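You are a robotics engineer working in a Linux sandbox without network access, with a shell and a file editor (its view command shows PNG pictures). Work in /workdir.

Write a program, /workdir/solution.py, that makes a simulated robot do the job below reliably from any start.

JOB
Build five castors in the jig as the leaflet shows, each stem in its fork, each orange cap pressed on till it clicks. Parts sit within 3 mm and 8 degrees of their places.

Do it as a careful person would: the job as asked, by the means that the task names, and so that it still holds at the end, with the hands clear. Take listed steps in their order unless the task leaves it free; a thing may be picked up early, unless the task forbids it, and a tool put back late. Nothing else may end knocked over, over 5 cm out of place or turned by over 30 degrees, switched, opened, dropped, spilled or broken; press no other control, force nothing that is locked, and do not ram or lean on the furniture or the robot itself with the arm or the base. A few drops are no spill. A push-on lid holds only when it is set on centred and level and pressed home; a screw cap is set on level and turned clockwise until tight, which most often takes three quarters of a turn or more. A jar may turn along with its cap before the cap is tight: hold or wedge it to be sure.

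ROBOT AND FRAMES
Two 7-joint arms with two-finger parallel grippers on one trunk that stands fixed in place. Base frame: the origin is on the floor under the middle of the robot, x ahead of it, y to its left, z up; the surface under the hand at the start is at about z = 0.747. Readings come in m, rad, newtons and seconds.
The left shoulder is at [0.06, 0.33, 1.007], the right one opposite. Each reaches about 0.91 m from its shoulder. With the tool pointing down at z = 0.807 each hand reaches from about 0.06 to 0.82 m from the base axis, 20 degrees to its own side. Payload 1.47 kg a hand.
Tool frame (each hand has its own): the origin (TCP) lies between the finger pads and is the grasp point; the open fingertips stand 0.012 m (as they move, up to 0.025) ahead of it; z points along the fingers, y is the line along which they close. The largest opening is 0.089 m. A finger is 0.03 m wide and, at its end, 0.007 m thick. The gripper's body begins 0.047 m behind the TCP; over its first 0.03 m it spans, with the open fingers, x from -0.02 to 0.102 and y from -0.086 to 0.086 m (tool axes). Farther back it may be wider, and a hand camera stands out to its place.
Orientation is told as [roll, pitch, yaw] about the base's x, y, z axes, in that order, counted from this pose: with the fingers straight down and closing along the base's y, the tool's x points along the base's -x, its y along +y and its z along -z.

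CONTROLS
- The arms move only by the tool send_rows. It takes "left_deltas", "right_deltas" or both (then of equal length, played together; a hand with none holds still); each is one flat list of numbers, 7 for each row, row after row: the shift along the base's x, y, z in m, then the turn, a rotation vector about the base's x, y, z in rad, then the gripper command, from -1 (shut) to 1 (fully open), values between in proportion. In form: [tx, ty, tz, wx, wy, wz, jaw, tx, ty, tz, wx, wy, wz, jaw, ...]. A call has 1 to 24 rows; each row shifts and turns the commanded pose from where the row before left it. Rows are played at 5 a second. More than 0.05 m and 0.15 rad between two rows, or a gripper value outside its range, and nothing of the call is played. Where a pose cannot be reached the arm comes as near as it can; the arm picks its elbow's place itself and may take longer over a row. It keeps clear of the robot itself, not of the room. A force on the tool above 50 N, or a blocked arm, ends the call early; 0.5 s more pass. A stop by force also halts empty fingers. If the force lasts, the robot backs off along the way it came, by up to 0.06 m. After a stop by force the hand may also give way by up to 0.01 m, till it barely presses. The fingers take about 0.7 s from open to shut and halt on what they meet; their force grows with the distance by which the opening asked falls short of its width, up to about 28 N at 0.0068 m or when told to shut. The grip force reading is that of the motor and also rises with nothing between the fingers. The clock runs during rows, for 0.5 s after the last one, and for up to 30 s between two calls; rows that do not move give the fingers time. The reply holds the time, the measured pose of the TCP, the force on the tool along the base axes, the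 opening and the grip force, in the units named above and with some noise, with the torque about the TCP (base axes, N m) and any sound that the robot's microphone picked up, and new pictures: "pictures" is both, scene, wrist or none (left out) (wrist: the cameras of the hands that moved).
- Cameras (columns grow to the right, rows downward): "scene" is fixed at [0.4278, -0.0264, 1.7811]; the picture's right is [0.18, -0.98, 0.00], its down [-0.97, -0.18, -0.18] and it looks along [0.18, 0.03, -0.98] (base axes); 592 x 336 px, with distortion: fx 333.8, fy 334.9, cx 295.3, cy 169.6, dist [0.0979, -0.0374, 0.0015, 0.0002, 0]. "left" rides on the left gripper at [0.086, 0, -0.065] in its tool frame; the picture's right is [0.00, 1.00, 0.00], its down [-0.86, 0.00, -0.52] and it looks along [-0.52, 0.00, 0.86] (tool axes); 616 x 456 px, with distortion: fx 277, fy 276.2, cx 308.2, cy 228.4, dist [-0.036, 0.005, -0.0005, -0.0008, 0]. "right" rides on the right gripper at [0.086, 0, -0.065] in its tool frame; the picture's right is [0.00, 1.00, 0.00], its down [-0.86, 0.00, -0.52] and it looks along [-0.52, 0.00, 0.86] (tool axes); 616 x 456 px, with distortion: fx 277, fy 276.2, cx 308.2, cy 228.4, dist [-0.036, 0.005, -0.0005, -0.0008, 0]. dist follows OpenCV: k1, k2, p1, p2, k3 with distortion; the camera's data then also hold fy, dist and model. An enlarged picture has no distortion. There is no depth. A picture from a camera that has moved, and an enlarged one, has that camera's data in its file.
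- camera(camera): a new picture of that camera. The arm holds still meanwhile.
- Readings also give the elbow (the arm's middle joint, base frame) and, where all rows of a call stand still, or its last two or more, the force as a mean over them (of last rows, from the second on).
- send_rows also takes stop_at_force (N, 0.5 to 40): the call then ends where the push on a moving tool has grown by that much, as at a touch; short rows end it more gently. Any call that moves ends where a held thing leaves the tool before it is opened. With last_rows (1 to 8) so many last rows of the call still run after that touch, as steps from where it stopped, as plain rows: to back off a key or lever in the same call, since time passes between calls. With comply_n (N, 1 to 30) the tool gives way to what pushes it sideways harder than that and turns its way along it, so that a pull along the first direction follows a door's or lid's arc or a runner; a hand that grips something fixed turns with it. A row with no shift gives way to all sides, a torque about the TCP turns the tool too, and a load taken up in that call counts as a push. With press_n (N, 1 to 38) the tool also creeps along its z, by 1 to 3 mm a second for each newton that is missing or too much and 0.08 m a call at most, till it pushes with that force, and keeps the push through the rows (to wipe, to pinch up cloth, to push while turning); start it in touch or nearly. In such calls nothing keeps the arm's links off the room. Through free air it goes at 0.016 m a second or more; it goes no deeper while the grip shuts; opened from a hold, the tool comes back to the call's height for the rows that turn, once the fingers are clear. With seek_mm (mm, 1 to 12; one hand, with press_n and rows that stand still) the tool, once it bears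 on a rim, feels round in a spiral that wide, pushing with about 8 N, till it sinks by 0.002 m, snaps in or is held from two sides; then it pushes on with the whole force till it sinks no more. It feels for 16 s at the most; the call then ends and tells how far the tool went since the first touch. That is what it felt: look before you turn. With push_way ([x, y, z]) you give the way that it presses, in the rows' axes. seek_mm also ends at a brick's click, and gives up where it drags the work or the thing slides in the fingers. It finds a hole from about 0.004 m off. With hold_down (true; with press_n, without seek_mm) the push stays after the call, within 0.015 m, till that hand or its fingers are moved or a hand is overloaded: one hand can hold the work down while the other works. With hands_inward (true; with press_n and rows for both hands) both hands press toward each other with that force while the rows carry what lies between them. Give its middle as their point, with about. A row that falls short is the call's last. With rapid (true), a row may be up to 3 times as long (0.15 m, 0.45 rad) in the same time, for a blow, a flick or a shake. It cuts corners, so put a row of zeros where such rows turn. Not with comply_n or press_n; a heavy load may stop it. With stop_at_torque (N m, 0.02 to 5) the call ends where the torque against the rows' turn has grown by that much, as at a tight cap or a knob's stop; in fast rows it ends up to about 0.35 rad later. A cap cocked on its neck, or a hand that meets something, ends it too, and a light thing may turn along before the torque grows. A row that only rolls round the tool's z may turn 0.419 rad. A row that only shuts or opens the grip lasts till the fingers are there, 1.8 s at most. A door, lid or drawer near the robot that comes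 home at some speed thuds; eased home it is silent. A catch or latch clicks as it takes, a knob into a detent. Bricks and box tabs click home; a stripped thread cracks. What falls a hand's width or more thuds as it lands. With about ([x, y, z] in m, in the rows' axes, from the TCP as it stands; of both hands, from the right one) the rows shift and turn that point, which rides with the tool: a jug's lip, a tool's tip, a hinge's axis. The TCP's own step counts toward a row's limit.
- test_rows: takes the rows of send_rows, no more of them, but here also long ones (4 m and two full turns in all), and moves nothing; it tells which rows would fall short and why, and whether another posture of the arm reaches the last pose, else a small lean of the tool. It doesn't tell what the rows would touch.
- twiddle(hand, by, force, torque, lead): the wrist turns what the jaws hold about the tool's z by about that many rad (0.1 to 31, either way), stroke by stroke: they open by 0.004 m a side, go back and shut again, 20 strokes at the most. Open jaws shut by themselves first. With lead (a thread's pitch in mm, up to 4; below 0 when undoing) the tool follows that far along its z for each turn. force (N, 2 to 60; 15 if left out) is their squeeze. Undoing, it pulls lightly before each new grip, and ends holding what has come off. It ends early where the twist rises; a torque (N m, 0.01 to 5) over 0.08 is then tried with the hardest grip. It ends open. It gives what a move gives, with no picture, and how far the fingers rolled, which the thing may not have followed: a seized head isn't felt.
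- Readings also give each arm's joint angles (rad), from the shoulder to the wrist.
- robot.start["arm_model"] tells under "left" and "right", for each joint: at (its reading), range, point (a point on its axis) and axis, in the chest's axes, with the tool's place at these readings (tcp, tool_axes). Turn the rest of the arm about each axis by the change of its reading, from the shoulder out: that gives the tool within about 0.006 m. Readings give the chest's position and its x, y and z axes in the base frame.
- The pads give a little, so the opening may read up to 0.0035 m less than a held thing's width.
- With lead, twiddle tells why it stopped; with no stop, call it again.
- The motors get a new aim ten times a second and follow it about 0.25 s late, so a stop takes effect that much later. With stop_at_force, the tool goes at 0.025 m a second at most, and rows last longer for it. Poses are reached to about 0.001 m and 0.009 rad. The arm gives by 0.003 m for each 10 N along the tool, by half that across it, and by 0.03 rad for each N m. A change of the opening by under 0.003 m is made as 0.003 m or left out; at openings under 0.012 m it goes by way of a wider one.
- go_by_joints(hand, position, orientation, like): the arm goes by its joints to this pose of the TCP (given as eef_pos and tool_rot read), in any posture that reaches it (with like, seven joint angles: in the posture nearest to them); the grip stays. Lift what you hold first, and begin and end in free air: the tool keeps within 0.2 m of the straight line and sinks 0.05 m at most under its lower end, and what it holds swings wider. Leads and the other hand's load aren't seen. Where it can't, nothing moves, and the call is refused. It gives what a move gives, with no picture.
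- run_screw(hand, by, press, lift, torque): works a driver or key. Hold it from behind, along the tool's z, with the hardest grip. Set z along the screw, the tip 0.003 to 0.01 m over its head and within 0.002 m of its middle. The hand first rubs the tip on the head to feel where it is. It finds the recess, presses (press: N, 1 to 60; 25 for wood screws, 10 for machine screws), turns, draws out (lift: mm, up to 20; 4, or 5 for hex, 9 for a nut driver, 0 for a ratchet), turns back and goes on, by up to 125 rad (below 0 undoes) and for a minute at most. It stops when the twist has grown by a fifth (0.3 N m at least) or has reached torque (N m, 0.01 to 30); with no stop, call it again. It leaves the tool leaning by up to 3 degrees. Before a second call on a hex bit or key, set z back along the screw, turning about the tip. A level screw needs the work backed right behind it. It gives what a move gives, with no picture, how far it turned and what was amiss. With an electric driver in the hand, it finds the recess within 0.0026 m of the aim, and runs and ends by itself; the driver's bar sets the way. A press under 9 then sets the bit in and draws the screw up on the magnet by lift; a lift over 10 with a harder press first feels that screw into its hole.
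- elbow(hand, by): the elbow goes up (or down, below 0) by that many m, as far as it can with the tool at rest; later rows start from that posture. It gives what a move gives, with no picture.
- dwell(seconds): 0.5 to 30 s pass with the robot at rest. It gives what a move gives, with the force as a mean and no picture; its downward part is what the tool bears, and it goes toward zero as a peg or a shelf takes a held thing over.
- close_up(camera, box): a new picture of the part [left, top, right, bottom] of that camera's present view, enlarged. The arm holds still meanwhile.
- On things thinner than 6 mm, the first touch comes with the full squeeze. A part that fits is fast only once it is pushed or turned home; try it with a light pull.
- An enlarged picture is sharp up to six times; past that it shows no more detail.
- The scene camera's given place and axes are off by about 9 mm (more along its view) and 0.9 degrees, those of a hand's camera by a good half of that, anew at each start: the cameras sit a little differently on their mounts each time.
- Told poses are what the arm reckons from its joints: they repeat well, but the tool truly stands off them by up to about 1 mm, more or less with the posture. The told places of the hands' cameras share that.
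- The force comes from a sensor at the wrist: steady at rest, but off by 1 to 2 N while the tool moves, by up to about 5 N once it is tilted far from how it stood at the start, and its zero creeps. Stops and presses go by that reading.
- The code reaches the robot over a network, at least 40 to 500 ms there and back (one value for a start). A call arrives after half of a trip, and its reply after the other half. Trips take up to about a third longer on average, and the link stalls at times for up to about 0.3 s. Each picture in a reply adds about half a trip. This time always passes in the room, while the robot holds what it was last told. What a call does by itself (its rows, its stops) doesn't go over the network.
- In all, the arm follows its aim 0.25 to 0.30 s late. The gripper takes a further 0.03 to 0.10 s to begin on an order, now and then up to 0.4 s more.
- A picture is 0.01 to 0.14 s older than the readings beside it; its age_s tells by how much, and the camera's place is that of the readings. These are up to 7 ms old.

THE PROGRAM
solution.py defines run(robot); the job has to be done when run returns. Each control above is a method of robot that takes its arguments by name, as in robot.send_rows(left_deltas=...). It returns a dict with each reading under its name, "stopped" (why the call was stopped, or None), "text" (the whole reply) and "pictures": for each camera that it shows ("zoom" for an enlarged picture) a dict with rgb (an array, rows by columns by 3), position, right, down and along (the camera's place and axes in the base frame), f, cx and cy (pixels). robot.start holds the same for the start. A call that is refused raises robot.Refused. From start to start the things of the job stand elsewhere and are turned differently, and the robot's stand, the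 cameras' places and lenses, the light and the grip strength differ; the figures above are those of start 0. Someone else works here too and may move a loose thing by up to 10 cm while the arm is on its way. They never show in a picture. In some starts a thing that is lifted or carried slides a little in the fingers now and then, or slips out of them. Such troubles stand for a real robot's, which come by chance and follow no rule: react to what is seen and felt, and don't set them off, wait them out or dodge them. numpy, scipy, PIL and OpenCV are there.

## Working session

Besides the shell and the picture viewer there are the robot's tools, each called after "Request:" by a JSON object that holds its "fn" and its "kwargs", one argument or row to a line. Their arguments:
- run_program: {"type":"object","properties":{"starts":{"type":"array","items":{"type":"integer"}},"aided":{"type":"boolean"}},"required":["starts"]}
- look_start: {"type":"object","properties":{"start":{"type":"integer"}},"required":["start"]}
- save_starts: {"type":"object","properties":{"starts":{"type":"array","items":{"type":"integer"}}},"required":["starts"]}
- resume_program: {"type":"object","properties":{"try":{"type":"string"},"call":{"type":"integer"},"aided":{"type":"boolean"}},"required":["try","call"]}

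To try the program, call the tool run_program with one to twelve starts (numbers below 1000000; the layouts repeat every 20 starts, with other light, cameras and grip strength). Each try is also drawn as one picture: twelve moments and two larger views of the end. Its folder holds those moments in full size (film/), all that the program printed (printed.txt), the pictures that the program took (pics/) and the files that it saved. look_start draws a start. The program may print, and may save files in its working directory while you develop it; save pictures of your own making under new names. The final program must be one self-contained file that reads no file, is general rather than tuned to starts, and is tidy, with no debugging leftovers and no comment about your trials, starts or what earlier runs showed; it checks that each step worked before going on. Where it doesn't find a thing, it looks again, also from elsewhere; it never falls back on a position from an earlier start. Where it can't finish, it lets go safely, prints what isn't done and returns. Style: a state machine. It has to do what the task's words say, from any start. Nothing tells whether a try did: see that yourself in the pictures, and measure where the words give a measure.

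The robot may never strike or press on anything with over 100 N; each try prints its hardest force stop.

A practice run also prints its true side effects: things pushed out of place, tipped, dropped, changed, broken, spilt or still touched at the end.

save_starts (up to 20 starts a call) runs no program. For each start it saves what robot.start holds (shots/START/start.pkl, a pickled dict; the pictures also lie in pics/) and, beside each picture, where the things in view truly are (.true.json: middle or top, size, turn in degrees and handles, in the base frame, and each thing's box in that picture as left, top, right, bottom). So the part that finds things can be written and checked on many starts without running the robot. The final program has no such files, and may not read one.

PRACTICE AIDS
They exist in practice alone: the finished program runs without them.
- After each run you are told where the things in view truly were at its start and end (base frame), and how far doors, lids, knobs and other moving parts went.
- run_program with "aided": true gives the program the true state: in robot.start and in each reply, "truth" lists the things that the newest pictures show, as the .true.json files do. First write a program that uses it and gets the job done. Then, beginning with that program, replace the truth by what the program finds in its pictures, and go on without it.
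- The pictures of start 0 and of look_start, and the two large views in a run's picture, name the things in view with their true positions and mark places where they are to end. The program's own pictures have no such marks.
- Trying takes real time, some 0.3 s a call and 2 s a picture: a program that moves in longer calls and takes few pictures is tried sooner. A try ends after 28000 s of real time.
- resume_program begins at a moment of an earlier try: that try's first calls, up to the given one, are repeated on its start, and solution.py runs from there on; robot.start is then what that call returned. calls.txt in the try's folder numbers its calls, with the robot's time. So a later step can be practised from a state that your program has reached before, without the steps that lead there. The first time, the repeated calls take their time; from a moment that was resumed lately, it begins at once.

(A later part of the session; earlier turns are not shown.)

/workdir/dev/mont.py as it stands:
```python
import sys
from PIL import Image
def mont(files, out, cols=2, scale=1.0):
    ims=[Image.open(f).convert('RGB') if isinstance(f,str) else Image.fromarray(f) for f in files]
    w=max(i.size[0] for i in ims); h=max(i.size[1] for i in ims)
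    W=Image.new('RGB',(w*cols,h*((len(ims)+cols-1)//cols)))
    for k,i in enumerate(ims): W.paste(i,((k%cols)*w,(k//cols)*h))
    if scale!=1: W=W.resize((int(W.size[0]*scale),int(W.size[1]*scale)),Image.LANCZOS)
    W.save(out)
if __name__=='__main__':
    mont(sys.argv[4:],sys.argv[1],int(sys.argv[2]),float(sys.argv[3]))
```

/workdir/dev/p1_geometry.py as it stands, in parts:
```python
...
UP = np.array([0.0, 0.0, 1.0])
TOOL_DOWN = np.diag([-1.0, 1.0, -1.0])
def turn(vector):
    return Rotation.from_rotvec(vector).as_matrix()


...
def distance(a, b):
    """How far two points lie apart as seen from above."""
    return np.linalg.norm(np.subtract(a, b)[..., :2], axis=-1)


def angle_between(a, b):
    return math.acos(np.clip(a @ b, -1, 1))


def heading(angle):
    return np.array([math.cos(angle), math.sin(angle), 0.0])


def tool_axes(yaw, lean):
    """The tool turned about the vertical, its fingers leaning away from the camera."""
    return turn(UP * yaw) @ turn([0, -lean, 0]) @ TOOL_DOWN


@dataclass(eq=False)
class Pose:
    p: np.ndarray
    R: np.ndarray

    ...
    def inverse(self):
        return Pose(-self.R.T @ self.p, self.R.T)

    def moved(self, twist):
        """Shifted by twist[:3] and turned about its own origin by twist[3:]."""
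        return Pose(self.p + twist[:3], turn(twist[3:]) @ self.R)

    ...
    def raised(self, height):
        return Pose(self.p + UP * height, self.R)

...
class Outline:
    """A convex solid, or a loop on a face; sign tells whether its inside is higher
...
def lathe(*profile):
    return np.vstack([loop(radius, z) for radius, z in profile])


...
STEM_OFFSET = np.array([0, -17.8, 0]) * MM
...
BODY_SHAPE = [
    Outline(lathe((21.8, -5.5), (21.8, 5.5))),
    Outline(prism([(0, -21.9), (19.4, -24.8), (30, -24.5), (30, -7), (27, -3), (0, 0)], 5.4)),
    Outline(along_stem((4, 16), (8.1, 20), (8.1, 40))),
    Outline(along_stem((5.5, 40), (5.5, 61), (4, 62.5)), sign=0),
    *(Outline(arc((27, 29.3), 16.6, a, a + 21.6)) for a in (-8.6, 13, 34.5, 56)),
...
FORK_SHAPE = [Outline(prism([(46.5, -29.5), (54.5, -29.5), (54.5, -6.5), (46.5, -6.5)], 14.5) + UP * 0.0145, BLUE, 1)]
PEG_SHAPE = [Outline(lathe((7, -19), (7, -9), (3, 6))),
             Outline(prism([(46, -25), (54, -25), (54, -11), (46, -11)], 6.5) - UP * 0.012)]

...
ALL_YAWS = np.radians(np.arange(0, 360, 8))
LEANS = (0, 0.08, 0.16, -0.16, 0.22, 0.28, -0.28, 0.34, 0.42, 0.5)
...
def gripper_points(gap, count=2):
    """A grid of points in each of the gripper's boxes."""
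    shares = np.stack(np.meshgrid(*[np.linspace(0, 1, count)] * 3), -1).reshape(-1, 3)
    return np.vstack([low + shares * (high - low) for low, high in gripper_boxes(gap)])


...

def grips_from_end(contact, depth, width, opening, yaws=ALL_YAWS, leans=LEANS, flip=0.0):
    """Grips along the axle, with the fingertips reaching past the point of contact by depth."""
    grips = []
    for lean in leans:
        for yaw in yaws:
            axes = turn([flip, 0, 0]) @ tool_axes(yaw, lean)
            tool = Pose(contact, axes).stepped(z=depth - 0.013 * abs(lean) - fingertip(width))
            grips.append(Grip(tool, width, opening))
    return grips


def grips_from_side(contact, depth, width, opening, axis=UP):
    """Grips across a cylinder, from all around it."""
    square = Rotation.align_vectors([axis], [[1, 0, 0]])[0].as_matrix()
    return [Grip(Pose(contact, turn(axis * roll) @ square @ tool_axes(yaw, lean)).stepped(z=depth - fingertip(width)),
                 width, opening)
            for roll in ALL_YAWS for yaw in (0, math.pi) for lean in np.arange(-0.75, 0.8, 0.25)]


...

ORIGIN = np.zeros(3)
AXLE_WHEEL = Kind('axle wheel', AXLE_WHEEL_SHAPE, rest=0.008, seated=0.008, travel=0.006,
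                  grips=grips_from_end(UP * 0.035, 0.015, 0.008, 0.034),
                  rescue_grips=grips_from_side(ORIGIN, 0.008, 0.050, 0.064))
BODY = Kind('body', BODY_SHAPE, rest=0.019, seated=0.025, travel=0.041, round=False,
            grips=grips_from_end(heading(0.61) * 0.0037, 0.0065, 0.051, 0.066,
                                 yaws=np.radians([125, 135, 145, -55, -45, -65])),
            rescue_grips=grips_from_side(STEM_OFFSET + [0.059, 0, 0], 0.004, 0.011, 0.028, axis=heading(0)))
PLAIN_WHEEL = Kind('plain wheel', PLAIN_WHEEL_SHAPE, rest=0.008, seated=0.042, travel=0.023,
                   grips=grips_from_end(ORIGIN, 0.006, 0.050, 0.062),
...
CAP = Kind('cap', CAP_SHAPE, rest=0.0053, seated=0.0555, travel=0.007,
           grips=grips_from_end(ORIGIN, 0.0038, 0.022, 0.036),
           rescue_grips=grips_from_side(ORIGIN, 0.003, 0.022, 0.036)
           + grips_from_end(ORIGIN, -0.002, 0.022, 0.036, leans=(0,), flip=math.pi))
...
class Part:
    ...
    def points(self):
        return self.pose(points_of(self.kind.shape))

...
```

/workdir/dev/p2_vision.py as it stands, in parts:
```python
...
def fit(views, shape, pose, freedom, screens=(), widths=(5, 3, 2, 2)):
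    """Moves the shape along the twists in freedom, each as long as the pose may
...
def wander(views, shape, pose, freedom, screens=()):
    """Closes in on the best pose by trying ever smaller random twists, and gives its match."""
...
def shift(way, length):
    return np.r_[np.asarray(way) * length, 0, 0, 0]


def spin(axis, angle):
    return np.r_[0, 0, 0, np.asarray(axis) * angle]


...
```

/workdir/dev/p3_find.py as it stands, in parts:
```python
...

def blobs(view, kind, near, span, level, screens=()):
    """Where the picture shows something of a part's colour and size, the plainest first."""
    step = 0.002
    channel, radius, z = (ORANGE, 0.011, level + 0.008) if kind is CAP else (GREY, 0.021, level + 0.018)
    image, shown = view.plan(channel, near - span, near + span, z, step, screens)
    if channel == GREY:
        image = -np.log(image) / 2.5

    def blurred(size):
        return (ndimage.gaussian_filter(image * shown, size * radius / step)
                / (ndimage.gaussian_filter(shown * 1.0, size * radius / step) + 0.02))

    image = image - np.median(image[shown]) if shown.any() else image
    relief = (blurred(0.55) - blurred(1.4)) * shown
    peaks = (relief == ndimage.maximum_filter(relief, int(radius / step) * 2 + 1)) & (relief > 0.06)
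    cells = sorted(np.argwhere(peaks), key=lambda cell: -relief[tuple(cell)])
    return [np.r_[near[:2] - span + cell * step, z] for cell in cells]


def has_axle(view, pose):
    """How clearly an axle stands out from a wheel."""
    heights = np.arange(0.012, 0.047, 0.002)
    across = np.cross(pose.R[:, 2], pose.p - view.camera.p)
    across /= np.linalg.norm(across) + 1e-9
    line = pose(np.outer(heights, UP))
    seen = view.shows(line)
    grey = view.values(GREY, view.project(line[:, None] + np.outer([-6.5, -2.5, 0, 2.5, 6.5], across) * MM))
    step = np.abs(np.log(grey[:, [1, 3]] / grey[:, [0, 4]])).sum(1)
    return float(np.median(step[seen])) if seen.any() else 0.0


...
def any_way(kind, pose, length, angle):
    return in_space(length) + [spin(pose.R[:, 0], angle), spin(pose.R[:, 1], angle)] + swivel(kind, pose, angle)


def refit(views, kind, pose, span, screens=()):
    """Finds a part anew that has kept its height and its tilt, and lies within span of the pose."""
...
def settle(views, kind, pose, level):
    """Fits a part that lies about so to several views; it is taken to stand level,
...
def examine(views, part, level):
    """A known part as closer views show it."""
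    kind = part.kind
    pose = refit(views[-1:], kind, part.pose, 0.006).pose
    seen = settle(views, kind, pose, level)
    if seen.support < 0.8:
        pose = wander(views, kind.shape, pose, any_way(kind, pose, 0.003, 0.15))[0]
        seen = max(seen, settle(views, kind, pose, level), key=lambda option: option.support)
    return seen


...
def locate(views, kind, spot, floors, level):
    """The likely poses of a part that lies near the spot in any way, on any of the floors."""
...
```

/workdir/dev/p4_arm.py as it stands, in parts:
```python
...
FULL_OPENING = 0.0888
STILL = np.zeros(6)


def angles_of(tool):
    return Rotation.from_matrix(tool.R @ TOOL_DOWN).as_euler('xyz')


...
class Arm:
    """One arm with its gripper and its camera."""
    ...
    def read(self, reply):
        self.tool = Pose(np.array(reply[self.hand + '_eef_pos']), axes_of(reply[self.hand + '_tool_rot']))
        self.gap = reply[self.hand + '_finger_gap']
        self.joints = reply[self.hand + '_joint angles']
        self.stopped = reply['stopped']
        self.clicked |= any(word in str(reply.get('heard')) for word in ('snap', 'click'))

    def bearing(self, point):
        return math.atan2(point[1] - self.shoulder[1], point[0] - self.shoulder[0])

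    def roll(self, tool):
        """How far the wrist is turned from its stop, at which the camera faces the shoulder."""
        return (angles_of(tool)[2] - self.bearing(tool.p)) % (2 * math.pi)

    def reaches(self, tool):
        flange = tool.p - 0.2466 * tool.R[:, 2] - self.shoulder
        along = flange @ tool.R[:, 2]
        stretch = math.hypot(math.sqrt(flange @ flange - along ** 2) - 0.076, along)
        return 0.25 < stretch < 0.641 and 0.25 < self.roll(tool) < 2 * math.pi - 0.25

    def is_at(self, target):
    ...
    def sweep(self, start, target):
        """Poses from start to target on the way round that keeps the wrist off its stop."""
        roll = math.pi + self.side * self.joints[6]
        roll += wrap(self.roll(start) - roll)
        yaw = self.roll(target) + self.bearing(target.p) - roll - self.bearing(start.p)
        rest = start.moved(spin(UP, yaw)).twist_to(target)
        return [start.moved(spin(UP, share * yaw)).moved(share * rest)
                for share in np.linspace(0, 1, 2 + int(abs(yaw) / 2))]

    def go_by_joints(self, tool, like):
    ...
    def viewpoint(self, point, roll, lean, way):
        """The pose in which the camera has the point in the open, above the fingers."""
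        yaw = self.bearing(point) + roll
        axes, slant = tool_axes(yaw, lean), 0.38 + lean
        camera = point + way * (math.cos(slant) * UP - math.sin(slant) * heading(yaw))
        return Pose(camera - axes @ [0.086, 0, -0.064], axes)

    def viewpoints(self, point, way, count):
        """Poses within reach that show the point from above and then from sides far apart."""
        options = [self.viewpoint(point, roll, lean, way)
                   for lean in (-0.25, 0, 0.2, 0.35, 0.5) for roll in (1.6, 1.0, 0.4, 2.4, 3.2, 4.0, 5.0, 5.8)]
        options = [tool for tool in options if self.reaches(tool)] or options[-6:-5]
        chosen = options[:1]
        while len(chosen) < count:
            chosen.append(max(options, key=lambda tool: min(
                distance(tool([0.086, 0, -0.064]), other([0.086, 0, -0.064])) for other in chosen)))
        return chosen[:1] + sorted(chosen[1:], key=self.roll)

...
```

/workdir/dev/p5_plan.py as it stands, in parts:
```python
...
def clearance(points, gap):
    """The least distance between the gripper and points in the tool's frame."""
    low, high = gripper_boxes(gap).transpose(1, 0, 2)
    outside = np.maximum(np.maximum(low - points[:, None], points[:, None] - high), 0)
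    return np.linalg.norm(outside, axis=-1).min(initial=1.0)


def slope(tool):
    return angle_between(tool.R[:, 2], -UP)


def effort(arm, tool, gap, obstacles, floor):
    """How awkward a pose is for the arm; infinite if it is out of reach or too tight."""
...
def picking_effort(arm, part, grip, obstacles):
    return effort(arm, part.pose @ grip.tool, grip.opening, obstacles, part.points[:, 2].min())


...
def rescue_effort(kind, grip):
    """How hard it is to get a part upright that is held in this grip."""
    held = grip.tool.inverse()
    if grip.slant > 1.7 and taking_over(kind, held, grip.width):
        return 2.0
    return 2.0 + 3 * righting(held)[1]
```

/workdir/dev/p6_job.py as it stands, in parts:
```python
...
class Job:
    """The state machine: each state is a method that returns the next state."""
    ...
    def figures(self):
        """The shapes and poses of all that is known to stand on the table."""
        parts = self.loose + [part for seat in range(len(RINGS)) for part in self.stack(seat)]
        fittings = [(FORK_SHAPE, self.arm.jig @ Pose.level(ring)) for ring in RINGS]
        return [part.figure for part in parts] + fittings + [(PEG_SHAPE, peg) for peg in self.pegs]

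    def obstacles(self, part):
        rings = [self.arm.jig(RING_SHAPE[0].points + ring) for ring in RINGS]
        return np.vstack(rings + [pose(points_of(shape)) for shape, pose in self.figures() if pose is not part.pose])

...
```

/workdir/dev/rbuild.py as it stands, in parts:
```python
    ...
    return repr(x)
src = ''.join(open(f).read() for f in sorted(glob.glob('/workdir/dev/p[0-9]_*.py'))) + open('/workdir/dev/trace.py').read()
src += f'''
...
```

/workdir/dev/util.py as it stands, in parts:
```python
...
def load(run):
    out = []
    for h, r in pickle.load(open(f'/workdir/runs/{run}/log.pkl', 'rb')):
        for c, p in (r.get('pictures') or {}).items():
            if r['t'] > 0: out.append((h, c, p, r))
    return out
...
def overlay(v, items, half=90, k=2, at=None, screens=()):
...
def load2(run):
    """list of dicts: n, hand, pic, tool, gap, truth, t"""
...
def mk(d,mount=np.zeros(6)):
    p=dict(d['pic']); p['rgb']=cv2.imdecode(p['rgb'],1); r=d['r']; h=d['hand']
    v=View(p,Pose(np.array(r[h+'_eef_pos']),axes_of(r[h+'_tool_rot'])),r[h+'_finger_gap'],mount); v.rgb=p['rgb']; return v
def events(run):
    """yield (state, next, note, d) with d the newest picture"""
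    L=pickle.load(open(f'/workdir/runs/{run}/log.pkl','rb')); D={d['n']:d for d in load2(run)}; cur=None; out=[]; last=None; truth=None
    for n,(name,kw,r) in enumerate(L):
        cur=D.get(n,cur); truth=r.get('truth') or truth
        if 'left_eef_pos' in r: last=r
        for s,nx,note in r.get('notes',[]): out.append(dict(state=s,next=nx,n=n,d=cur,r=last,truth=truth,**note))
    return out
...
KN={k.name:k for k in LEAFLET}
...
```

```bash
cd /workdir && cat > dev/t15.py <<'E'
from util import *
L=pickle.load(open('/workdir/runs/012_start26/log.pkl','rb'))
print(L[0][2]['arm_model']['right'])
class R: start=L[0][2]
arms={h:Arm(R,h) for h in ('left','right')}
for n,(name,kw,r) in enumerate(L):
    if name=='send_rows' and ('out of reach' in r['text'] or n<8):
        h='left' if 'left_deltas' in kw else 'right'; a=arms[h]; a.read(r); tool=a.tool
        flange = tool.p - 0.2466 * tool.R[:, 2] - a.shoulder
        along = flange @ tool.R[:, 2]
        stretch = math.hypot(math.sqrt(flange @ flange - along ** 2) - 0.076, along)
        print(n,h,tool.p,angles_of(tool),'%.3f'%stretch,a.joints,r[h+'_elbow'], 'out' in r['text'])
E
cd dev && python3 t15.py
```

```text
{'at': [-0.91333, -0.26564, 0.14504, 1.97117, 0.03822, 1.43309, 2.36318], 'range': [[-3.05433, 3.05433], [-2.02458, 2.05949], [-3.05433, 3.05433], [-0.05236, 3.15905], [-3.05433, 3.05433], [-1.65806, 3.10669], [-3.05433, 3.05433]], 'point': [[0.06, -0.33, 0.0], [0.06, -0.33, 0.0], [0.013, -0.2691, 0.2827], [0.0496, -0.3042, 0.2964], [0.3008, -0.5477, 0.3262], [0.3008, -0.5477, 0.3262], [0.3549, -0.6011, 0.2292]], 'axis': [[0.0, 0.0, 1.0], [0.7916, 0.6111, 0.0], [-0.1604, 0.2078, 0.9649], [0.698, 0.7151, -0.0379], [0.7052, -0.6956, -0.137], [0.7023, 0.7119, 0.0], [0.0002, -0.0002, -1.0]], 'slides': [False,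 False, False, False, False, False, False], 'tcp': [0.355, -0.6012, 0.0794], 'tool_axes': [[-1.0, 0.0002, -0.0002], [0.0002, 1.0, -0.0002], [0.0002, -0.0002, -1.0]]}
1 right [ 0.5714 -0.1182  0.9071] [-0.     0.248  1.929] 0.503 [0.152, 0.38, 0.384, 1.754, -0.431, 1.112, 1.936] [0.209, -0.2869, 1.2609] True
3 right [ 0.5512 -0.1641  0.867 ] [-0.     0.249  1.846] 0.461 [0.099, 0.319, 0.344, 1.953, -0.431, 0.972, 1.986] [0.1969, -0.299, 1.2699] True
5 right [ 0.6081 -0.1908  0.8643] [ 0.004 -0.492 -2.845] 0.625 [0.002, 0.981, 0.536, 0.932, -0.386, 1.815, 0.14] [0.3291, -0.3031, 1.1329] True
7 right [ 0.5382 -0.163   0.8641] [-0.005 -0.506 -1.034] 0.428 [-0.286, 0.407, 0.892, 2.037, -0.951, 1.114, -0.974] [0.212, -0.3318, 1.2631] True
9 right [ 0.6235 -0.1592  0.8653] [ 0.389 -0.56  -2.738] 0.648 [0.412, 1.304, 0.351, 0.325, -0.716, 2.098, -0.091] [0.3239, -0.195, 1.037] True
10 right [ 0.6286 -0.1603  0.8662] [ 0.424 -0.494 -2.854] 0.648 [0.405, 1.237, 0.211, 0.428, -0.557, 2.023, 0.028] [0.326, -0.2041, 1.0549] True
12 right [ 0.6283 -0.1608  0.8659] [ 0.42  -0.492 -2.869] 0.648 [0.408, 1.243, 0.18, 0.415, -0.524, 2.026, 0.033] [0.326, -0.204, 1.0528] True
13 right [ 0.6274 -0.1628  0.8652] [ 0.424 -0.471 -2.938] 0.648 [0.419, 1.234, 0.068, 0.424, -0.403, 2.014, 0.077] [0.3268, -0.207, 1.054] True
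17 right [ 0.6988 -0.1144  0.8647] [ 0.173 -0.559 -1.794] 0.648 [0.518, 1.286, 0.005, 0.37, -0.538, 1.726, -0.897] [0.317, -0.1829, 1.039] True
20 right [ 0.6847 -0.0911  0.8656] [ 0.358 -0.44  -2.211] 0.648 [0.564, 1.293, -0.08, 0.344, -0.428, 1.749, -0.503] [0.3131, -0.1751, 1.0371] True
21 right [ 0.6832 -0.0911  0.8649] [ 0.358 -0.438 -2.227] 0.649 [0.567, 1.297, -0.099, 0.34, -0.407, 1.754, -0.492] [0.3129, -0.175, 1.0358] True
25 right [ 0.6142 -0.0087  0.8652] [ 0.213 -0.63  -1.811] 0.648 [0.752, 1.288, -0.086, 0.375, -0.469, 1.854, -0.735] [0.2791, -0.1312, 1.0391] True
26 right [ 0.6235 -0.0422  0.8661] [ 0.55  -0.405 -2.557] 0.648 [0.747, 1.333, -0.44, 0.314, -0.143, 1.888, -0.164] [0.292, -0.145, 1.03] True
28 right [ 0.6225 -0.0435  0.8658] [ 0.55  -0.403 -2.574] 0.649 [0.752, 1.319, -0.44, 0.344, -0.138, 1.883, -0.15] [0.2909, -0.1442, 1.034] True
29 right [ 0.6206 -0.0545  0.8647] [ 0.557 -0.332 -2.757] 0.649 [0.747, 1.281, -0.489, 0.415, -0.051, 1.873, 0.016] [0.2919, -0.148, 1.0468] True
33 right [ 0.6312 -0.1031  0.865 ] [ 0.337 -0.548 -2.422] 0.648 [0.644, 1.299, -0.478, 0.367, -0.028, 1.932, -0.414] [0.31, -0.172, 1.0409] True
36 right [ 0.6234 -0.0967  0.8653] [ 0.435 -0.313 -3.026] 0.648 [0.595, 1.292, -0.492, 0.33, 0.129, 1.969, 0.19] [0.318, -0.1852, 1.043] True
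111 left [ 0.5671 -0.0541  0.865 ] [ 0.003 -0.499  1.548] 0.648 [0.81, 1.272, -0.101, 0.342, -0.276, 1.869, -0.864] [0.2668, 0.12, 1.0431] True
112 left [ 0.566  -0.0536  0.8648] [ 0.003 -0.501  1.56 ] 0.648 [0.81, 1.278, -0.099, 0.333, -0.274, 1.876, -0.853] [0.2678, 0.12, 1.042] True
118 left [0.6313 0.1317 0.864 ] [ 0.    -0.501  2.255] 0.648 [0.447, 1.272, -0.093, 0.325, -0.152, 1.99, -0.518] [0.3289, 0.2071, 1.0429] True
119 left [0.6297 0.1317 0.8641] [ 0.001 -0.503  2.271] 0.648 [0.445, 1.265, -0.091, 0.335, -0.145, 1.99, -0.501] [0.328, 0.2069, 1.045] True
125 left [ 0.5989 -0.0156  0.8633] [-0.005 -0.502  1.604] 0.648 [0.754, 1.248, -0.18, 0.4, -0.218, 1.822, -0.89] [0.2809, 0.1349, 1.051] True
126 left [ 0.5979 -0.0151  0.863 ] [-0.002 -0.503  1.609] 0.648 [0.764, 1.225, -0.206, 0.447, -0.192, 1.805, -0.887] [0.279, 0.1349, 1.0579] True
148 right [ 0.5464 -0.1504  0.8654] [-0.112 -0.818 -2.4  ] 0.648 [0.504, 1.283, -0.393, 0.401, 0.15, 2.283, -0.415] [0.328, -0.205, 1.0431] True
149 right [ 0.5461 -0.1509  0.8655] [-0.114 -0.82  -2.409] 0.649 [0.503, 1.279, -0.393, 0.408, 0.155, 2.283, -0.408] [0.3279, -0.2051, 1.045] True
151 right [ 0.5452 -0.1512  0.8715] [-0.115 -0.82  -2.407] 0.649 [0.494, 1.239, -0.304, 0.457, 0.08, 2.269, -0.389] [0.3261, -0.2048, 1.0549] True
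152 right [ 0.5443 -0.1519  0.8714] [-0.1   -0.829 -2.419] 0.649 [0.496, 1.244, -0.307, 0.452, 0.075, 2.274, -0.386] [0.3262, -0.2039, 1.054] True
```

```bash
cd /workdir && cat > dev/t16.py <<'E'
from util import *
from PIL import Image
run='012_start26'
ev=events(run); D={d['n']:d for d in load2(run)}
e=[e for e in ev if e['n']==162][0]
k,p,R=[l for l in e['loose'] if l[0]=='body' and l[2][2,2]<0][0]
pose=Pose(p,R); print(p,R)
ims=[]
for n in sorted(D):
    if n in (4,6,8,132,134,158,160,162,164,166):
        v=mk(D[n],e['mount']); f=fit([v],BODY_SHAPE,pose,[shift([1,0,0],1e-5)]); print(n,f.support,f.count)
        ims.append(overlay(v,[(BODY_SHAPE,pose)],half=90,k=2,at=pose([0.02,-0.005,0])))
while len(ims)%4: ims.append(ims[0]*0)
Image.fromarray(np.vstack([np.hstack(ims[i:i+4]) for i in range(0,len(ims),4)])).save('/tmp/a.png')
E
cd dev && python3 t16.py
```

```text
[ 0.5383 -0.2184  0.7593] [[ 0.8605  0.4449  0.2483]
 [ 0.4645 -0.8852 -0.0235]
 [ 0.2093  0.1356 -0.9684]]
4 0.785867237687366 109
6 0.7095890410958904 82
8 0.847457627118644 100
132 0.7827956989247311 108
134 0.7281746031746031 117
158 0.7024070021881837 107
160 0.7013574660633484 101
162 0.8365180467091293 111
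164 0.8049792531120333 56
166 0.760705289672544 89
```

View /tmp/a.png

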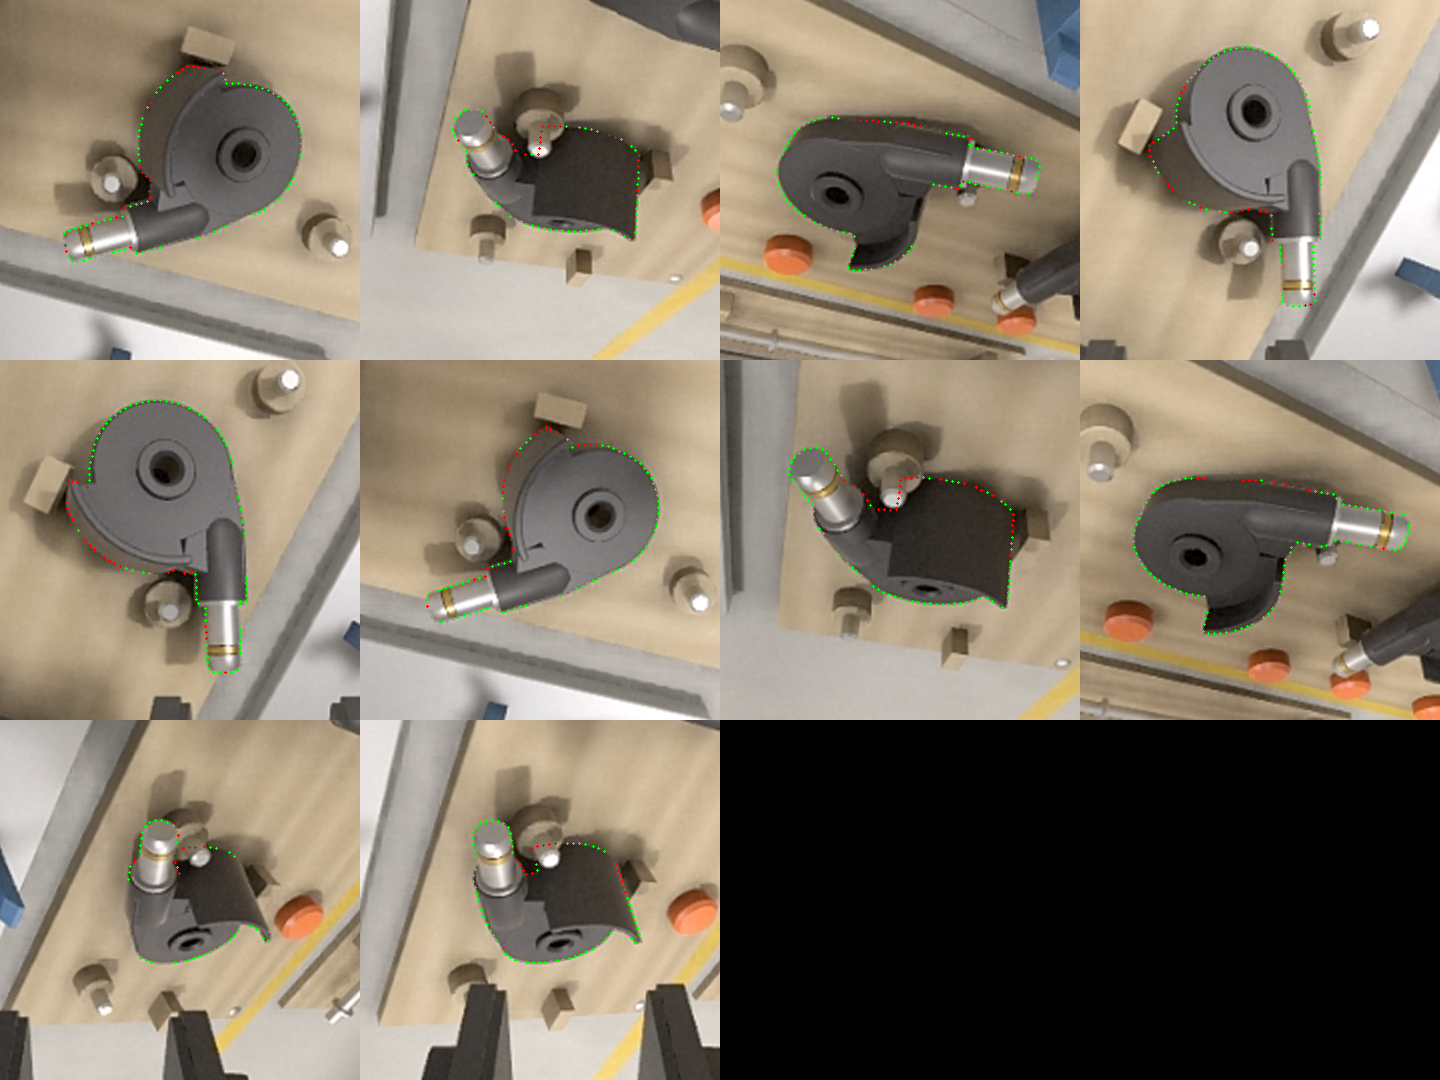

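```bash
cd /workdir && cat > dev/jobat.py <<'E'
from util import *
def jobat(run, n):
    L=pickle.load(open(f'/workdir/runs/{run}/log.pkl','rb'))
    class R: start=L[0][2]; Refused=Exception
    s=Job(R); ev=events(run)
    for e in ev:
        if e['jig']:
            a=[a for a in s.arms if a.hand==e['hand']][0]; a.mount=e['mount']; a.jig=Pose(*e['jig'])
    e=[e for e in ev if e['n']<=n][-1]
    s.arm=[a for a in s.arms if a.hand==e['hand']][0]; s.jig=s.arm.jig; s.built=e['built']
    for a in s.arms: a.jig=a.jig or s.jig; a.read(e['r'])
    s.loose=[Part(KN[k],Pose(p,R)) for k,p,R in e.get('loose',[])]; s.pegs=[Pose(*p) for p in e.get('pegs',[])]
    return s
E
cat > dev/t17.py <<'E'
from jobat import *
s=jobat('012_start26',162)
part=[p for p in s.loose if p.pose.tilt>2][0]
ob=s.obstacles(part); arm=s.arms[0]
rows=[]
for g in BODY.rescue_grips:
    tool=part.pose@g.tool
    if slope(tool)>0.7: continue
    near = ob[distance(ob, tool.p) < 0.13]
    room = clearance(tool.inverse()(np.vstack([near, near - 0.012 * UP])), g.opening)
    rows.append((slope(tool),g.slant,arm.reaches(tool),arm.reaches(tool.raised(.08)),room,tool(gripper_points(g.opening))[:,2].min()-part.points[:,2].min(),picking_effort(arm,part,g,ob),rescue_effort(BODY,g),arm.roll(tool)))
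for r in sorted(rows)[:60]: print(np.round(np.array(r,float),4))
E
cd dev && python3 t17.py
```

```text
[0.078  2.8822 0.     0.     0.     0.0153    inf 2.     0.1862]
[0.078  2.8822 1.     1.     0.     0.0153    inf 2.     3.3278]
[0.0789 2.8169 0.     0.     0.     0.0153    inf 2.     0.2259]
[0.0789 2.8169 1.     1.     0.     0.0153    inf 2.     3.3675]
[0.2071 2.8822 0.     0.     0.     0.0125    inf 2.     0.1469]
[0.2071 2.8822 1.     1.     0.     0.0125    inf 2.     3.2885]
[0.2081 2.7152 1.     1.     0.     0.0124    inf 2.     0.2651]
[0.2081 2.7152 1.     1.     0.     0.0124    inf 2.     3.4067]
[0.2218 3.0718 0.     0.     0.     0.0127    inf 2.     0.2052]
[0.2218 3.0718 1.     1.     0.     0.0127    inf 2.     3.3468]
[0.2221 2.9322 0.     0.     0.     0.0127    inf 2.     0.2105]
[0.2221 2.9322 1.     1.     0.     0.0127    inf 2.     3.3521]
[0.2957 3.0718 0.     0.     0.     0.0098    inf 2.     0.2   ]
[0.2957 3.0718 1.     1.     0.     0.0098    inf 2.     3.3416]
[0.2963 2.6372 0.     0.     0.     0.0116    inf 2.     0.1671]
[0.2963 2.6372 1.     1.     0.     0.0116    inf 2.     3.3087]
[0.2965 2.7925 0.     0.     0.     0.0098    inf 2.     0.2157]
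[0.2965 2.7925 1.     1.     0.     0.0098    inf 2.     3.3573]
[0.2965 2.6029 0.     0.     0.     0.0116    inf 2.     0.2414]
[0.2965 2.6029 1.     1.     0.     0.0116    inf 2.     3.383 ]
[0.3414 2.8169 0.     0.     0.     0.0099    inf 2.     0.1087]
[0.3414 2.8169 1.     1.     0.     0.0099    inf 2.     3.2503]
[0.3425 2.5973 1.     1.     0.     0.0098    inf 2.     0.3031]
[0.3425 2.5973 1.     1.     0.     0.0098    inf 2.     3.4447]
[0.3486 2.6372 0.     0.     0.     0.0089    inf 2.     0.0936]
[0.3486 2.6372 1.     1.     0.     0.0089    inf 2.     3.2352]
[0.3492 2.5404 1.     1.     0.     0.0088    inf 2.     0.3149]
[0.3492 2.5404 1.     1.     0.     0.0088    inf 2.     3.4565]
[0.4051 2.9322 0.     0.     0.     0.0071    inf 2.     0.1948]
[0.4051 2.9322 1.     1.     0.     0.0071    inf 2.     3.3364]
[0.406  2.6529 0.     0.     0.     0.0071    inf 2.     0.2207]
[0.406  2.6529 1.     1.     0.     0.0071    inf 2.     3.3623]
[0.4349 2.6029 0.     0.     0.0006 0.0064    inf 2.     0.0225]
[0.4349 2.6029 1.     1.     0.0006 0.0064 1.4435 2.     3.1641]
[0.4357 2.4573 1.     1.     0.0003 0.0064    inf 2.     0.3858]
[0.4357 2.4573 1.     1.     0.0003 0.0064    inf 2.     3.5274]
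[0.466  2.8822 0.     0.     0.     0.0094    inf 2.     0.2263]
[0.466  2.8822 1.     1.     0.     0.0094    inf 2.     3.3679]
[0.4661 2.8169 0.     0.     0.     0.0094    inf 2.     0.193 ]
[0.4661 2.8169 1.     1.     0.     0.0094    inf 2.     3.3345]
[0.4766 2.7152 0.     0.     0.     0.0075    inf 2.     0.0723]
[0.4766 2.7152 1.     1.     0.     0.0075    inf 2.     3.2139]
[0.4776 2.4717 1.     1.     0.     0.0075    inf 2.     0.3393]
[0.4776 2.4717 1.     1.     0.     0.0075    inf 2.     3.4809]
[0.5052 2.8822 1.     1.     0.     0.0066    inf 2.     0.2592]
[0.5052 2.8822 1.     1.     0.     0.0066    inf 2.     3.4008]
[0.5057 2.7152 0.     0.     0.     0.0065    inf 2.     0.16  ]
[0.5057 2.7152 1.     1.     0.     0.0065    inf 2.     3.3016]
[0.5283 2.7925 0.     0.     0.     0.0045    inf 2.     0.1898]
[0.5283 2.7925 1.     1.     0.     0.0045    inf 2.     3.3314]
[0.5293 2.5133 0.     0.     0.     0.0045    inf 2.     0.2254]
[0.5293 2.5133 1.     1.     0.     0.0045    inf 2.     3.367 ]
[0.5389 2.5404 1.     1.     0.     0.0042    inf 2.     3.0969]
[0.5389 2.5404 0.     0.     0.     0.0042    inf 2.     6.2385]
[0.5398 2.3603 1.     1.     0.     0.0042    inf 2.     0.4528]
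[0.5398 2.3603 1.     1.     0.     0.0042    inf 2.     3.5944]
[0.5425 2.389  0.     0.     0.0004 0.0085    inf 2.     0.1454]
[0.5425 2.389  1.     1.     0.     0.0085    inf 2.     3.287 ]
[0.5426 2.3684 1.     1.     0.     0.0085    inf 2.     0.2599]
[0.5426 2.3684 1.     1.     0.     0.0085    inf 2.     3.4015]
```

```bash
cd /workdir && cat > dev/t18.py <<'E'
from jobat import *
from PIL import Image
run='012_start26'; D={d['n']:d for d in load2(run)}; ims=[]
for n,spot in ((16,[.744,-.195,.766]),(32,[.670,-.177,.766]),(55,[.648,-.233,.766])):
    s=jobat(run,n); ns=[k for k in sorted(D) if k<=n][-3:]; views=[mk(D[k],s.arm.mount) for k in ns]
    print(n,ns,[(p.kind.name,p.pose.p.round(3)) for p in s.loose])
    found=locate(views,BODY,np.array(spot),[s.level-0.002],s.level)
    for p in found: print('  ',p.pose.p,np.degrees(p.pose.tilt).round(),np.degrees(p.pose.yaw).round(),round(p.support,2))
    b=max(found,key=lambda p:p.support)
    ims+=[overlay(v,[b.figure],half=180,k=1,at=np.array(spot)) for v in views]
ims.append(cv2.resize(mk(D[2]).rgb,(486,360))[:,:360]);ims.append(cv2.resize(mk(D[2]).rgb,(486,360))[:,-360:]);ims.append(ims[0]*0)
Image.fromarray(np.vstack([np.hstack(ims[i:i+3]) for i in range(0,len(ims),3)])).save('/tmp/a.png')
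E
cd dev && python3 t18.py
```

```text
16 [11, 14, 16] [('body', array([ 0.655, -0.198,  0.767])), ('cap', array([ 0.543, -0.291,  0.754])), ('body', array([ 0.539, -0.218,  0.759]))]
   [ 0.7236 -0.2078  0.7718] 87.0 54.0 0.54
   [ 0.7299 -0.2344  0.7618] 162.0 9.0 0.58
   [ 0.7341 -0.1908  0.764 ] 92.0 -71.0 0.49
   [ 0.7397 -0.192   0.7844] 88.0 -167.0 0.46
   [ 0.7334 -0.1843  0.7781] 38.0 -85.0 0.47
   [ 0.7307 -0.212   0.775 ] 138.0 -173.0 0.39
32 [27, 30, 32] [('body', array([ 0.655, -0.198,  0.767])), ('cap', array([ 0.543, -0.291,  0.754])), ('body', array([ 0.539, -0.218,  0.759]))]
   [ 0.6667 -0.1988  0.7687] 82.0 130.0 0.49
   [ 0.651  -0.2028  0.7657] 80.0 -17.0 0.51
   [ 0.655  -0.1897  0.7656] 67.0 94.0 0.49
   [ 0.6513 -0.2003  0.7686] 62.0 -7.0 0.5
   [ 0.6633 -0.2035  0.7668] 113.0 132.0 0.46
   [ 0.6546 -0.201   0.7672] 79.0 -46.0 0.44
55 [50, 52, 55] [('body', array([ 0.655, -0.198,  0.767])), ('cap', array([ 0.543, -0.291,  0.754])), ('body', array([ 0.539, -0.218,  0.759]))]
   [ 0.6549 -0.198   0.7674] 0.0 -90.0 0.76
   [ 0.6549 -0.198   0.7674] 0.0 -90.0 0.76
   [ 0.6554 -0.1963  0.763 ] 10.0 -94.0 0.54
   [ 0.6558 -0.1972  0.764 ] 13.0 -84.0 0.51
   [ 0.6549 -0.1975  0.7683] 12.0 -88.0 0.5
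   [ 0.6556 -0.2073  0.7859] 142.0 153.0 0.38
```

View /tmp/a.png

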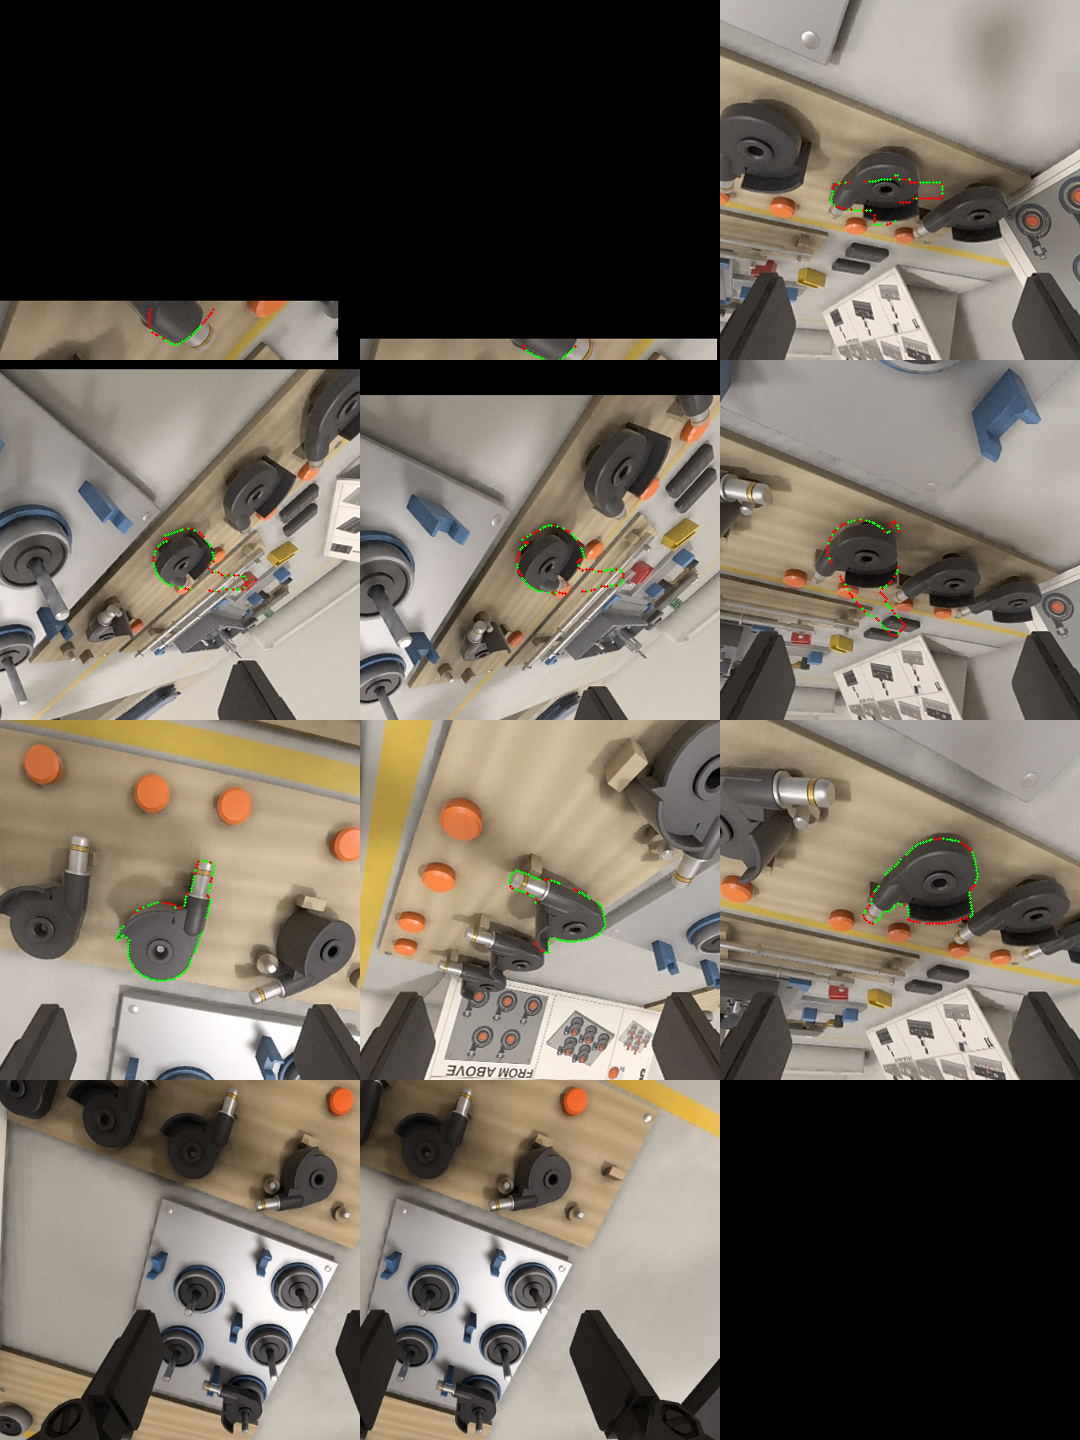

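```bash
cd /workdir && python3 - <<'E'
def sub(p,a,b):
    s=open(p).read(); assert s.count(a)==1,(p,a,s.count(a)); open(p,'w').write(s.replace(a,b))
sub('dev/p4_arm.py','''    def reaches(self, tool):
        flange = tool.p - 0.2466 * tool.R[:, 2] - self.shoulder
        along = flange @ tool.R[:, 2]
        stretch = math.hypot(math.sqrt(flange @ flange - along ** 2) - 0.076, along)
        return 0.25 < stretch < 0.641 and 0.25 < self.roll(tool) < 2 * math.pi - 0.25
''','''    def stretch(self, tool):
        """The distance from the shoulder to the wrist."""
        flange = tool.p - 0.2466 * tool.R[:, 2] - self.shoulder
        along = flange @ tool.R[:, 2]
        return math.hypot(math.sqrt(flange @ flange - along ** 2) - 0.076, along)

    def reaches(self, tool):
        return 0.25 < self.stretch(tool) < 0.641 and 0.25 < self.roll(tool) < 2 * math.pi - 0.25

    def drawn_in(self, tool):
        """The pose, moved toward the shoulder if it would stretch the arm."""
        for _ in range(4):
            tool = tool.moved(shift(heading(self.bearing(tool.p)), min(0.63 - self.stretch(tool), 0)))
        return tool
''')
sub('dev/p4_arm.py','''        return [start.moved(spin(UP, share * yaw)).moved(share * rest)
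                for share in np.linspace(0, 1, 2 + int(abs(yaw) / 2))]
''','''        shares = np.linspace(0, 1, 2 + int(abs(yaw) / 0.65))[1:-1]
        between = [self.drawn_in(start.moved(spin(UP, share * yaw)).moved(share * rest)) for share in shares]
        return [start, *between, target]
''')
sub('dev/p4_arm.py','''            chosen.append(max(options, key=lambda tool: min(
                distance(tool([0.086, 0, -0.064]), other([0.086, 0, -0.064])) for other in chosen)))
''','''            chosen.append(max(options, key=lambda tool: min(
                distance(tool(CAMERA), other(CAMERA)) for other in chosen) - 0.4 * max(slope(tool), 0.25)))
''')
sub('dev/p4_arm.py','axes @ [0.086, 0, -0.064]','axes @ CAMERA')
sub('dev/p4_arm.py','STILL = np.zeros(6)\n','CAMERA = np.array([0.086, 0, -0.064])\nSTILL = np.zeros(6)\n')
sub('dev/p5_plan.py','''def slope(tool):
    return angle_between(tool.R[:, 2], -UP)


''','')
sub('dev/p1_geometry.py','''    return turn(UP * yaw) @ turn([0, -lean, 0]) @ TOOL_DOWN

''','''    return turn(UP * yaw) @ turn([0, -lean, 0]) @ TOOL_DOWN


def slope(tool):
    return angle_between(tool.R[:, 2], -UP)

''')
sub('dev/p3_find.py','''    kind = part.kind
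    pose = refit(views[-1:], kind, part.pose, 0.006).pose
    seen = settle(views, kind, pose, level)
    if seen.support < 0.8:
        pose = wander(views, kind.shape, pose, any_way(kind, pose, 0.003, 0.15))[0]
        seen = max(seen, settle(views, kind, pose, level), key=lambda option: option.support)
    return seen
''','''    kind = part.kind
    pose = refit(views[-1:], kind, part.pose, 0.006).pose
    options = [settle(views, kind, pose, level)]
    if options[0].support < 0.8:
        pose = wander(views, kind.shape, pose, any_way(kind, pose, 0.003, 0.15))[0]
        options += [settle(views, kind, pose, level), settle(views, kind, part.pose, level)]
    return max(options, key=lambda option: option.support)
''')
sub('dev/p1_geometry.py','''def grips_from_end(contact, depth, width, opening, yaws=ALL_YAWS, leans=LEANS, flip=0.0):
    """Grips along the axle, with the fingertips reaching past the point of contact by depth."""
    grips = []
    for lean in leans:
        for yaw in yaws:
''','''def grips_from_end(contact, depth, width, opening, yaws=ALL_YAWS, leans=LEANS, flip=0.0):
    """Grips along the axle, with the fingertips reaching past the point of contact by depth."""
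    grips = []
    for lean in leans:
        for yaw in np.multiply(yaws, math.cos(flip)):
''')
sub('dev/p1_geometry.py','''            grips=grips_from_end(heading(0.61) * 0.0037, 0.0065, 0.051, 0.066,
                                 yaws=np.radians([125, 135, 145, -55, -45, -65])),
            rescue_grips=grips_from_side(STEM_OFFSET + [0.059, 0, 0], 0.004, 0.011, 0.028, axis=heading(0)))
''','''            grips=grips_from_end(*HUB_AND_HOOD),
            rescue_grips=grips_from_end(*HUB_AND_HOOD, flip=math.pi)
            + grips_from_side(STEM_OFFSET + [0.058, 0, 0], 0.005, 0.011, 0.024, axis=heading(0))
            + grips_from_side(STEM_OFFSET + [0.066, 0, 0], 0.005, 0.011, 0.022, axis=heading(0)))
''')
sub('dev/p1_geometry.py','''ORIGIN = np.zeros(3)
AXLE_WHEEL''','''ORIGIN = np.zeros(3)
HUB_AND_HOOD = heading(0.61) * 0.0037, 0.0065, 0.051, 0.066, np.radians([125, 135, 145, -55, -45, -65])
AXLE_WHEEL''')
sub('dev/p1_geometry.py','''PEG_SHAPE = [Outline(lathe((7, -19), (7, -9), (3, 6))),
''','''PEG_SHAPE = [Outline(lathe((7, -19), (7, -8))), Outline(lathe((3.3, -8), (3.3, 6))),
''')
E
cd dev && python3 t17.py | head -14; cat > t19.py <<'E'
from jobat import *
run='012_start26'; D={d['n']:d for d in load2(run)}
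import inspect
src=open('p3_find.py').read(); src=src[src.index('def blobs'):src.index('def has_axle')].replace('z] for cell','z, relief[tuple(cell)]] for cell'); exec(src)
for n,pt in ((2,[.584,-.153]),(58,None),(82,None),(130,None),(141,None),(156,None)):
    s=jobat(run,n); v=mk(D[n],s.arm.mount)
    ax=v.camera.R[:,2]; pt=v.camera.p+ax*(s.level-v.camera.p[2])/ax[2]
    s.loose=[p for p in s.loose if p.pose.tilt<1]
    print(n,[np.round(b[[0,1,3]]*1e3).astype(int).tolist() for b in blobs(v,BODY,pt,0.2,s.level,s.figures())])
E
python3 t19.py
```

```text
[0.078  2.8822 0.     0.     0.     0.0141    inf 2.     0.1867]
[0.078  2.8822 0.     0.     0.0038 0.0158    inf 2.     0.1839]
[0.078  2.8822 1.     1.     0.     0.0141    inf 2.     3.3283]
[0.078  2.8822 1.     1.     0.0038 0.0158 0.7834 2.     3.3255]
[0.0789 2.8169 0.     0.     0.     0.014     inf 2.     0.2261]
[0.0789 2.8169 0.     0.     0.0043 0.0157    inf 2.     0.2232]
[0.0789 2.8169 1.     1.     0.     0.014     inf 2.     3.3677]
[0.0789 2.8169 1.     1.     0.0043 0.0157 0.7305 2.     3.3648]
[0.2071 2.8822 0.     0.     0.     0.0115    inf 2.     0.1477]
[0.2071 2.8822 0.     0.     0.0032 0.0134    inf 2.     0.1449]
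[0.2071 2.8822 1.     1.     0.     0.0115    inf 2.     3.2893]
[0.2071 2.8822 1.     1.     0.0032 0.0134 0.9689 2.     3.2865]
[0.2081 2.7152 1.     1.     0.     0.0115    inf 2.     0.2651]
[0.2081 2.7152 1.     1.     0.0036 0.0133 0.6735 2.     0.2621]
2 [[535, 42, 279], [563, -206, 218], [759, -220, 200], [635, 2, 104], [671, -178, 95], [631, -82, 83], [647, -232, 81], [535, -36, 64]]
58 [[558, -233, 180], [564, -203, 165], [634, -81, 137], [650, -235, 108], [540, -367, 95], [760, -225, 91], [532, -47, 65]]
82 [[515, 213, 192], [545, 41, 136], [725, 213, 134], [661, 211, 132], [609, 115, 92], [497, 103, 85], [621, -3, 81], [655, 111, 71], [589, -79, 68], [627, -41, 65], [551, -179, 61]]
130 [[568, -213, 281], [650, -233, 244], [728, -233, 184], [546, -363, 137], [808, -233, 133], [644, -75, 133], [716, -361, 120], [870, -187, 95], [680, -9, 89], [682, -95, 89], [644, 1, 87], [784, -357, 82], [874, -95, 76], [868, -141, 69], [944, -133, 67], [944, -77, 62]]
141 [[540, -222, 132], [562, -198, 131], [628, -242, 77], [650, -232, 75]]
156 [[539, -223, 136], [563, -199, 134], [649, -231, 82], [627, -241, 75], [511, 21, 67], [707, -241, 66]]
```

```bash
cd /workdir && cat > dev/sub.py <<'E'
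def sub(p,a,b):
    import glob
    p=glob.glob('/workdir/dev/'+p+'*.py'); p=[x for x in p if '/old' not in x][0]
    s=open(p).read(); assert s.count(a)==1,(p,a,s.count(a)); open(p,'w').write(s.replace(a,b))
E
cd dev && python3 - <<'E'
from sub import sub
sub('p3_','def blobs(view, kind, near, span, level, screens=()):','def blobs(view, kind, near, span, level, screens=(), least=0.06):')
sub('p3_','(relief > 0.06)','(relief > least)')
sub('p6_','[(place, way) for way in (0.24, 0.19) for place in places]','[(place, way, least) for way, least in ((0.24, 0.11), (0.19, 0.06)) for place in places]')
sub('p6_','point, way = self.unsearched.pop(0)','point, way, least = self.unsearched.pop(0)')
sub('p6_',"self.figures() * (self.wanted is not CAP))","self.figures() * (self.wanted is not CAP), least)")
E
cd .. && python3 dev/rbuild.py 009_start26 127 's.pegs=[Pose.level([0.495+0.08*k,-0.1975,0.767],np.radians(-90)) for k in (0,1)]; s.loose=[]; s.survey(s.jig(BOARD*[1,-1,1]),0.25); stop = lambda: sum(s.built)>=7 or s.setbacks>2; s.plan_search(s.arm.tool.p*0+[.584,-.153,.85]); _p=Job.plan; Job.plan=lambda s,p: p.pose.tilt>0.1 and _p(s,p)' && echo ok
```

```text
ok
```

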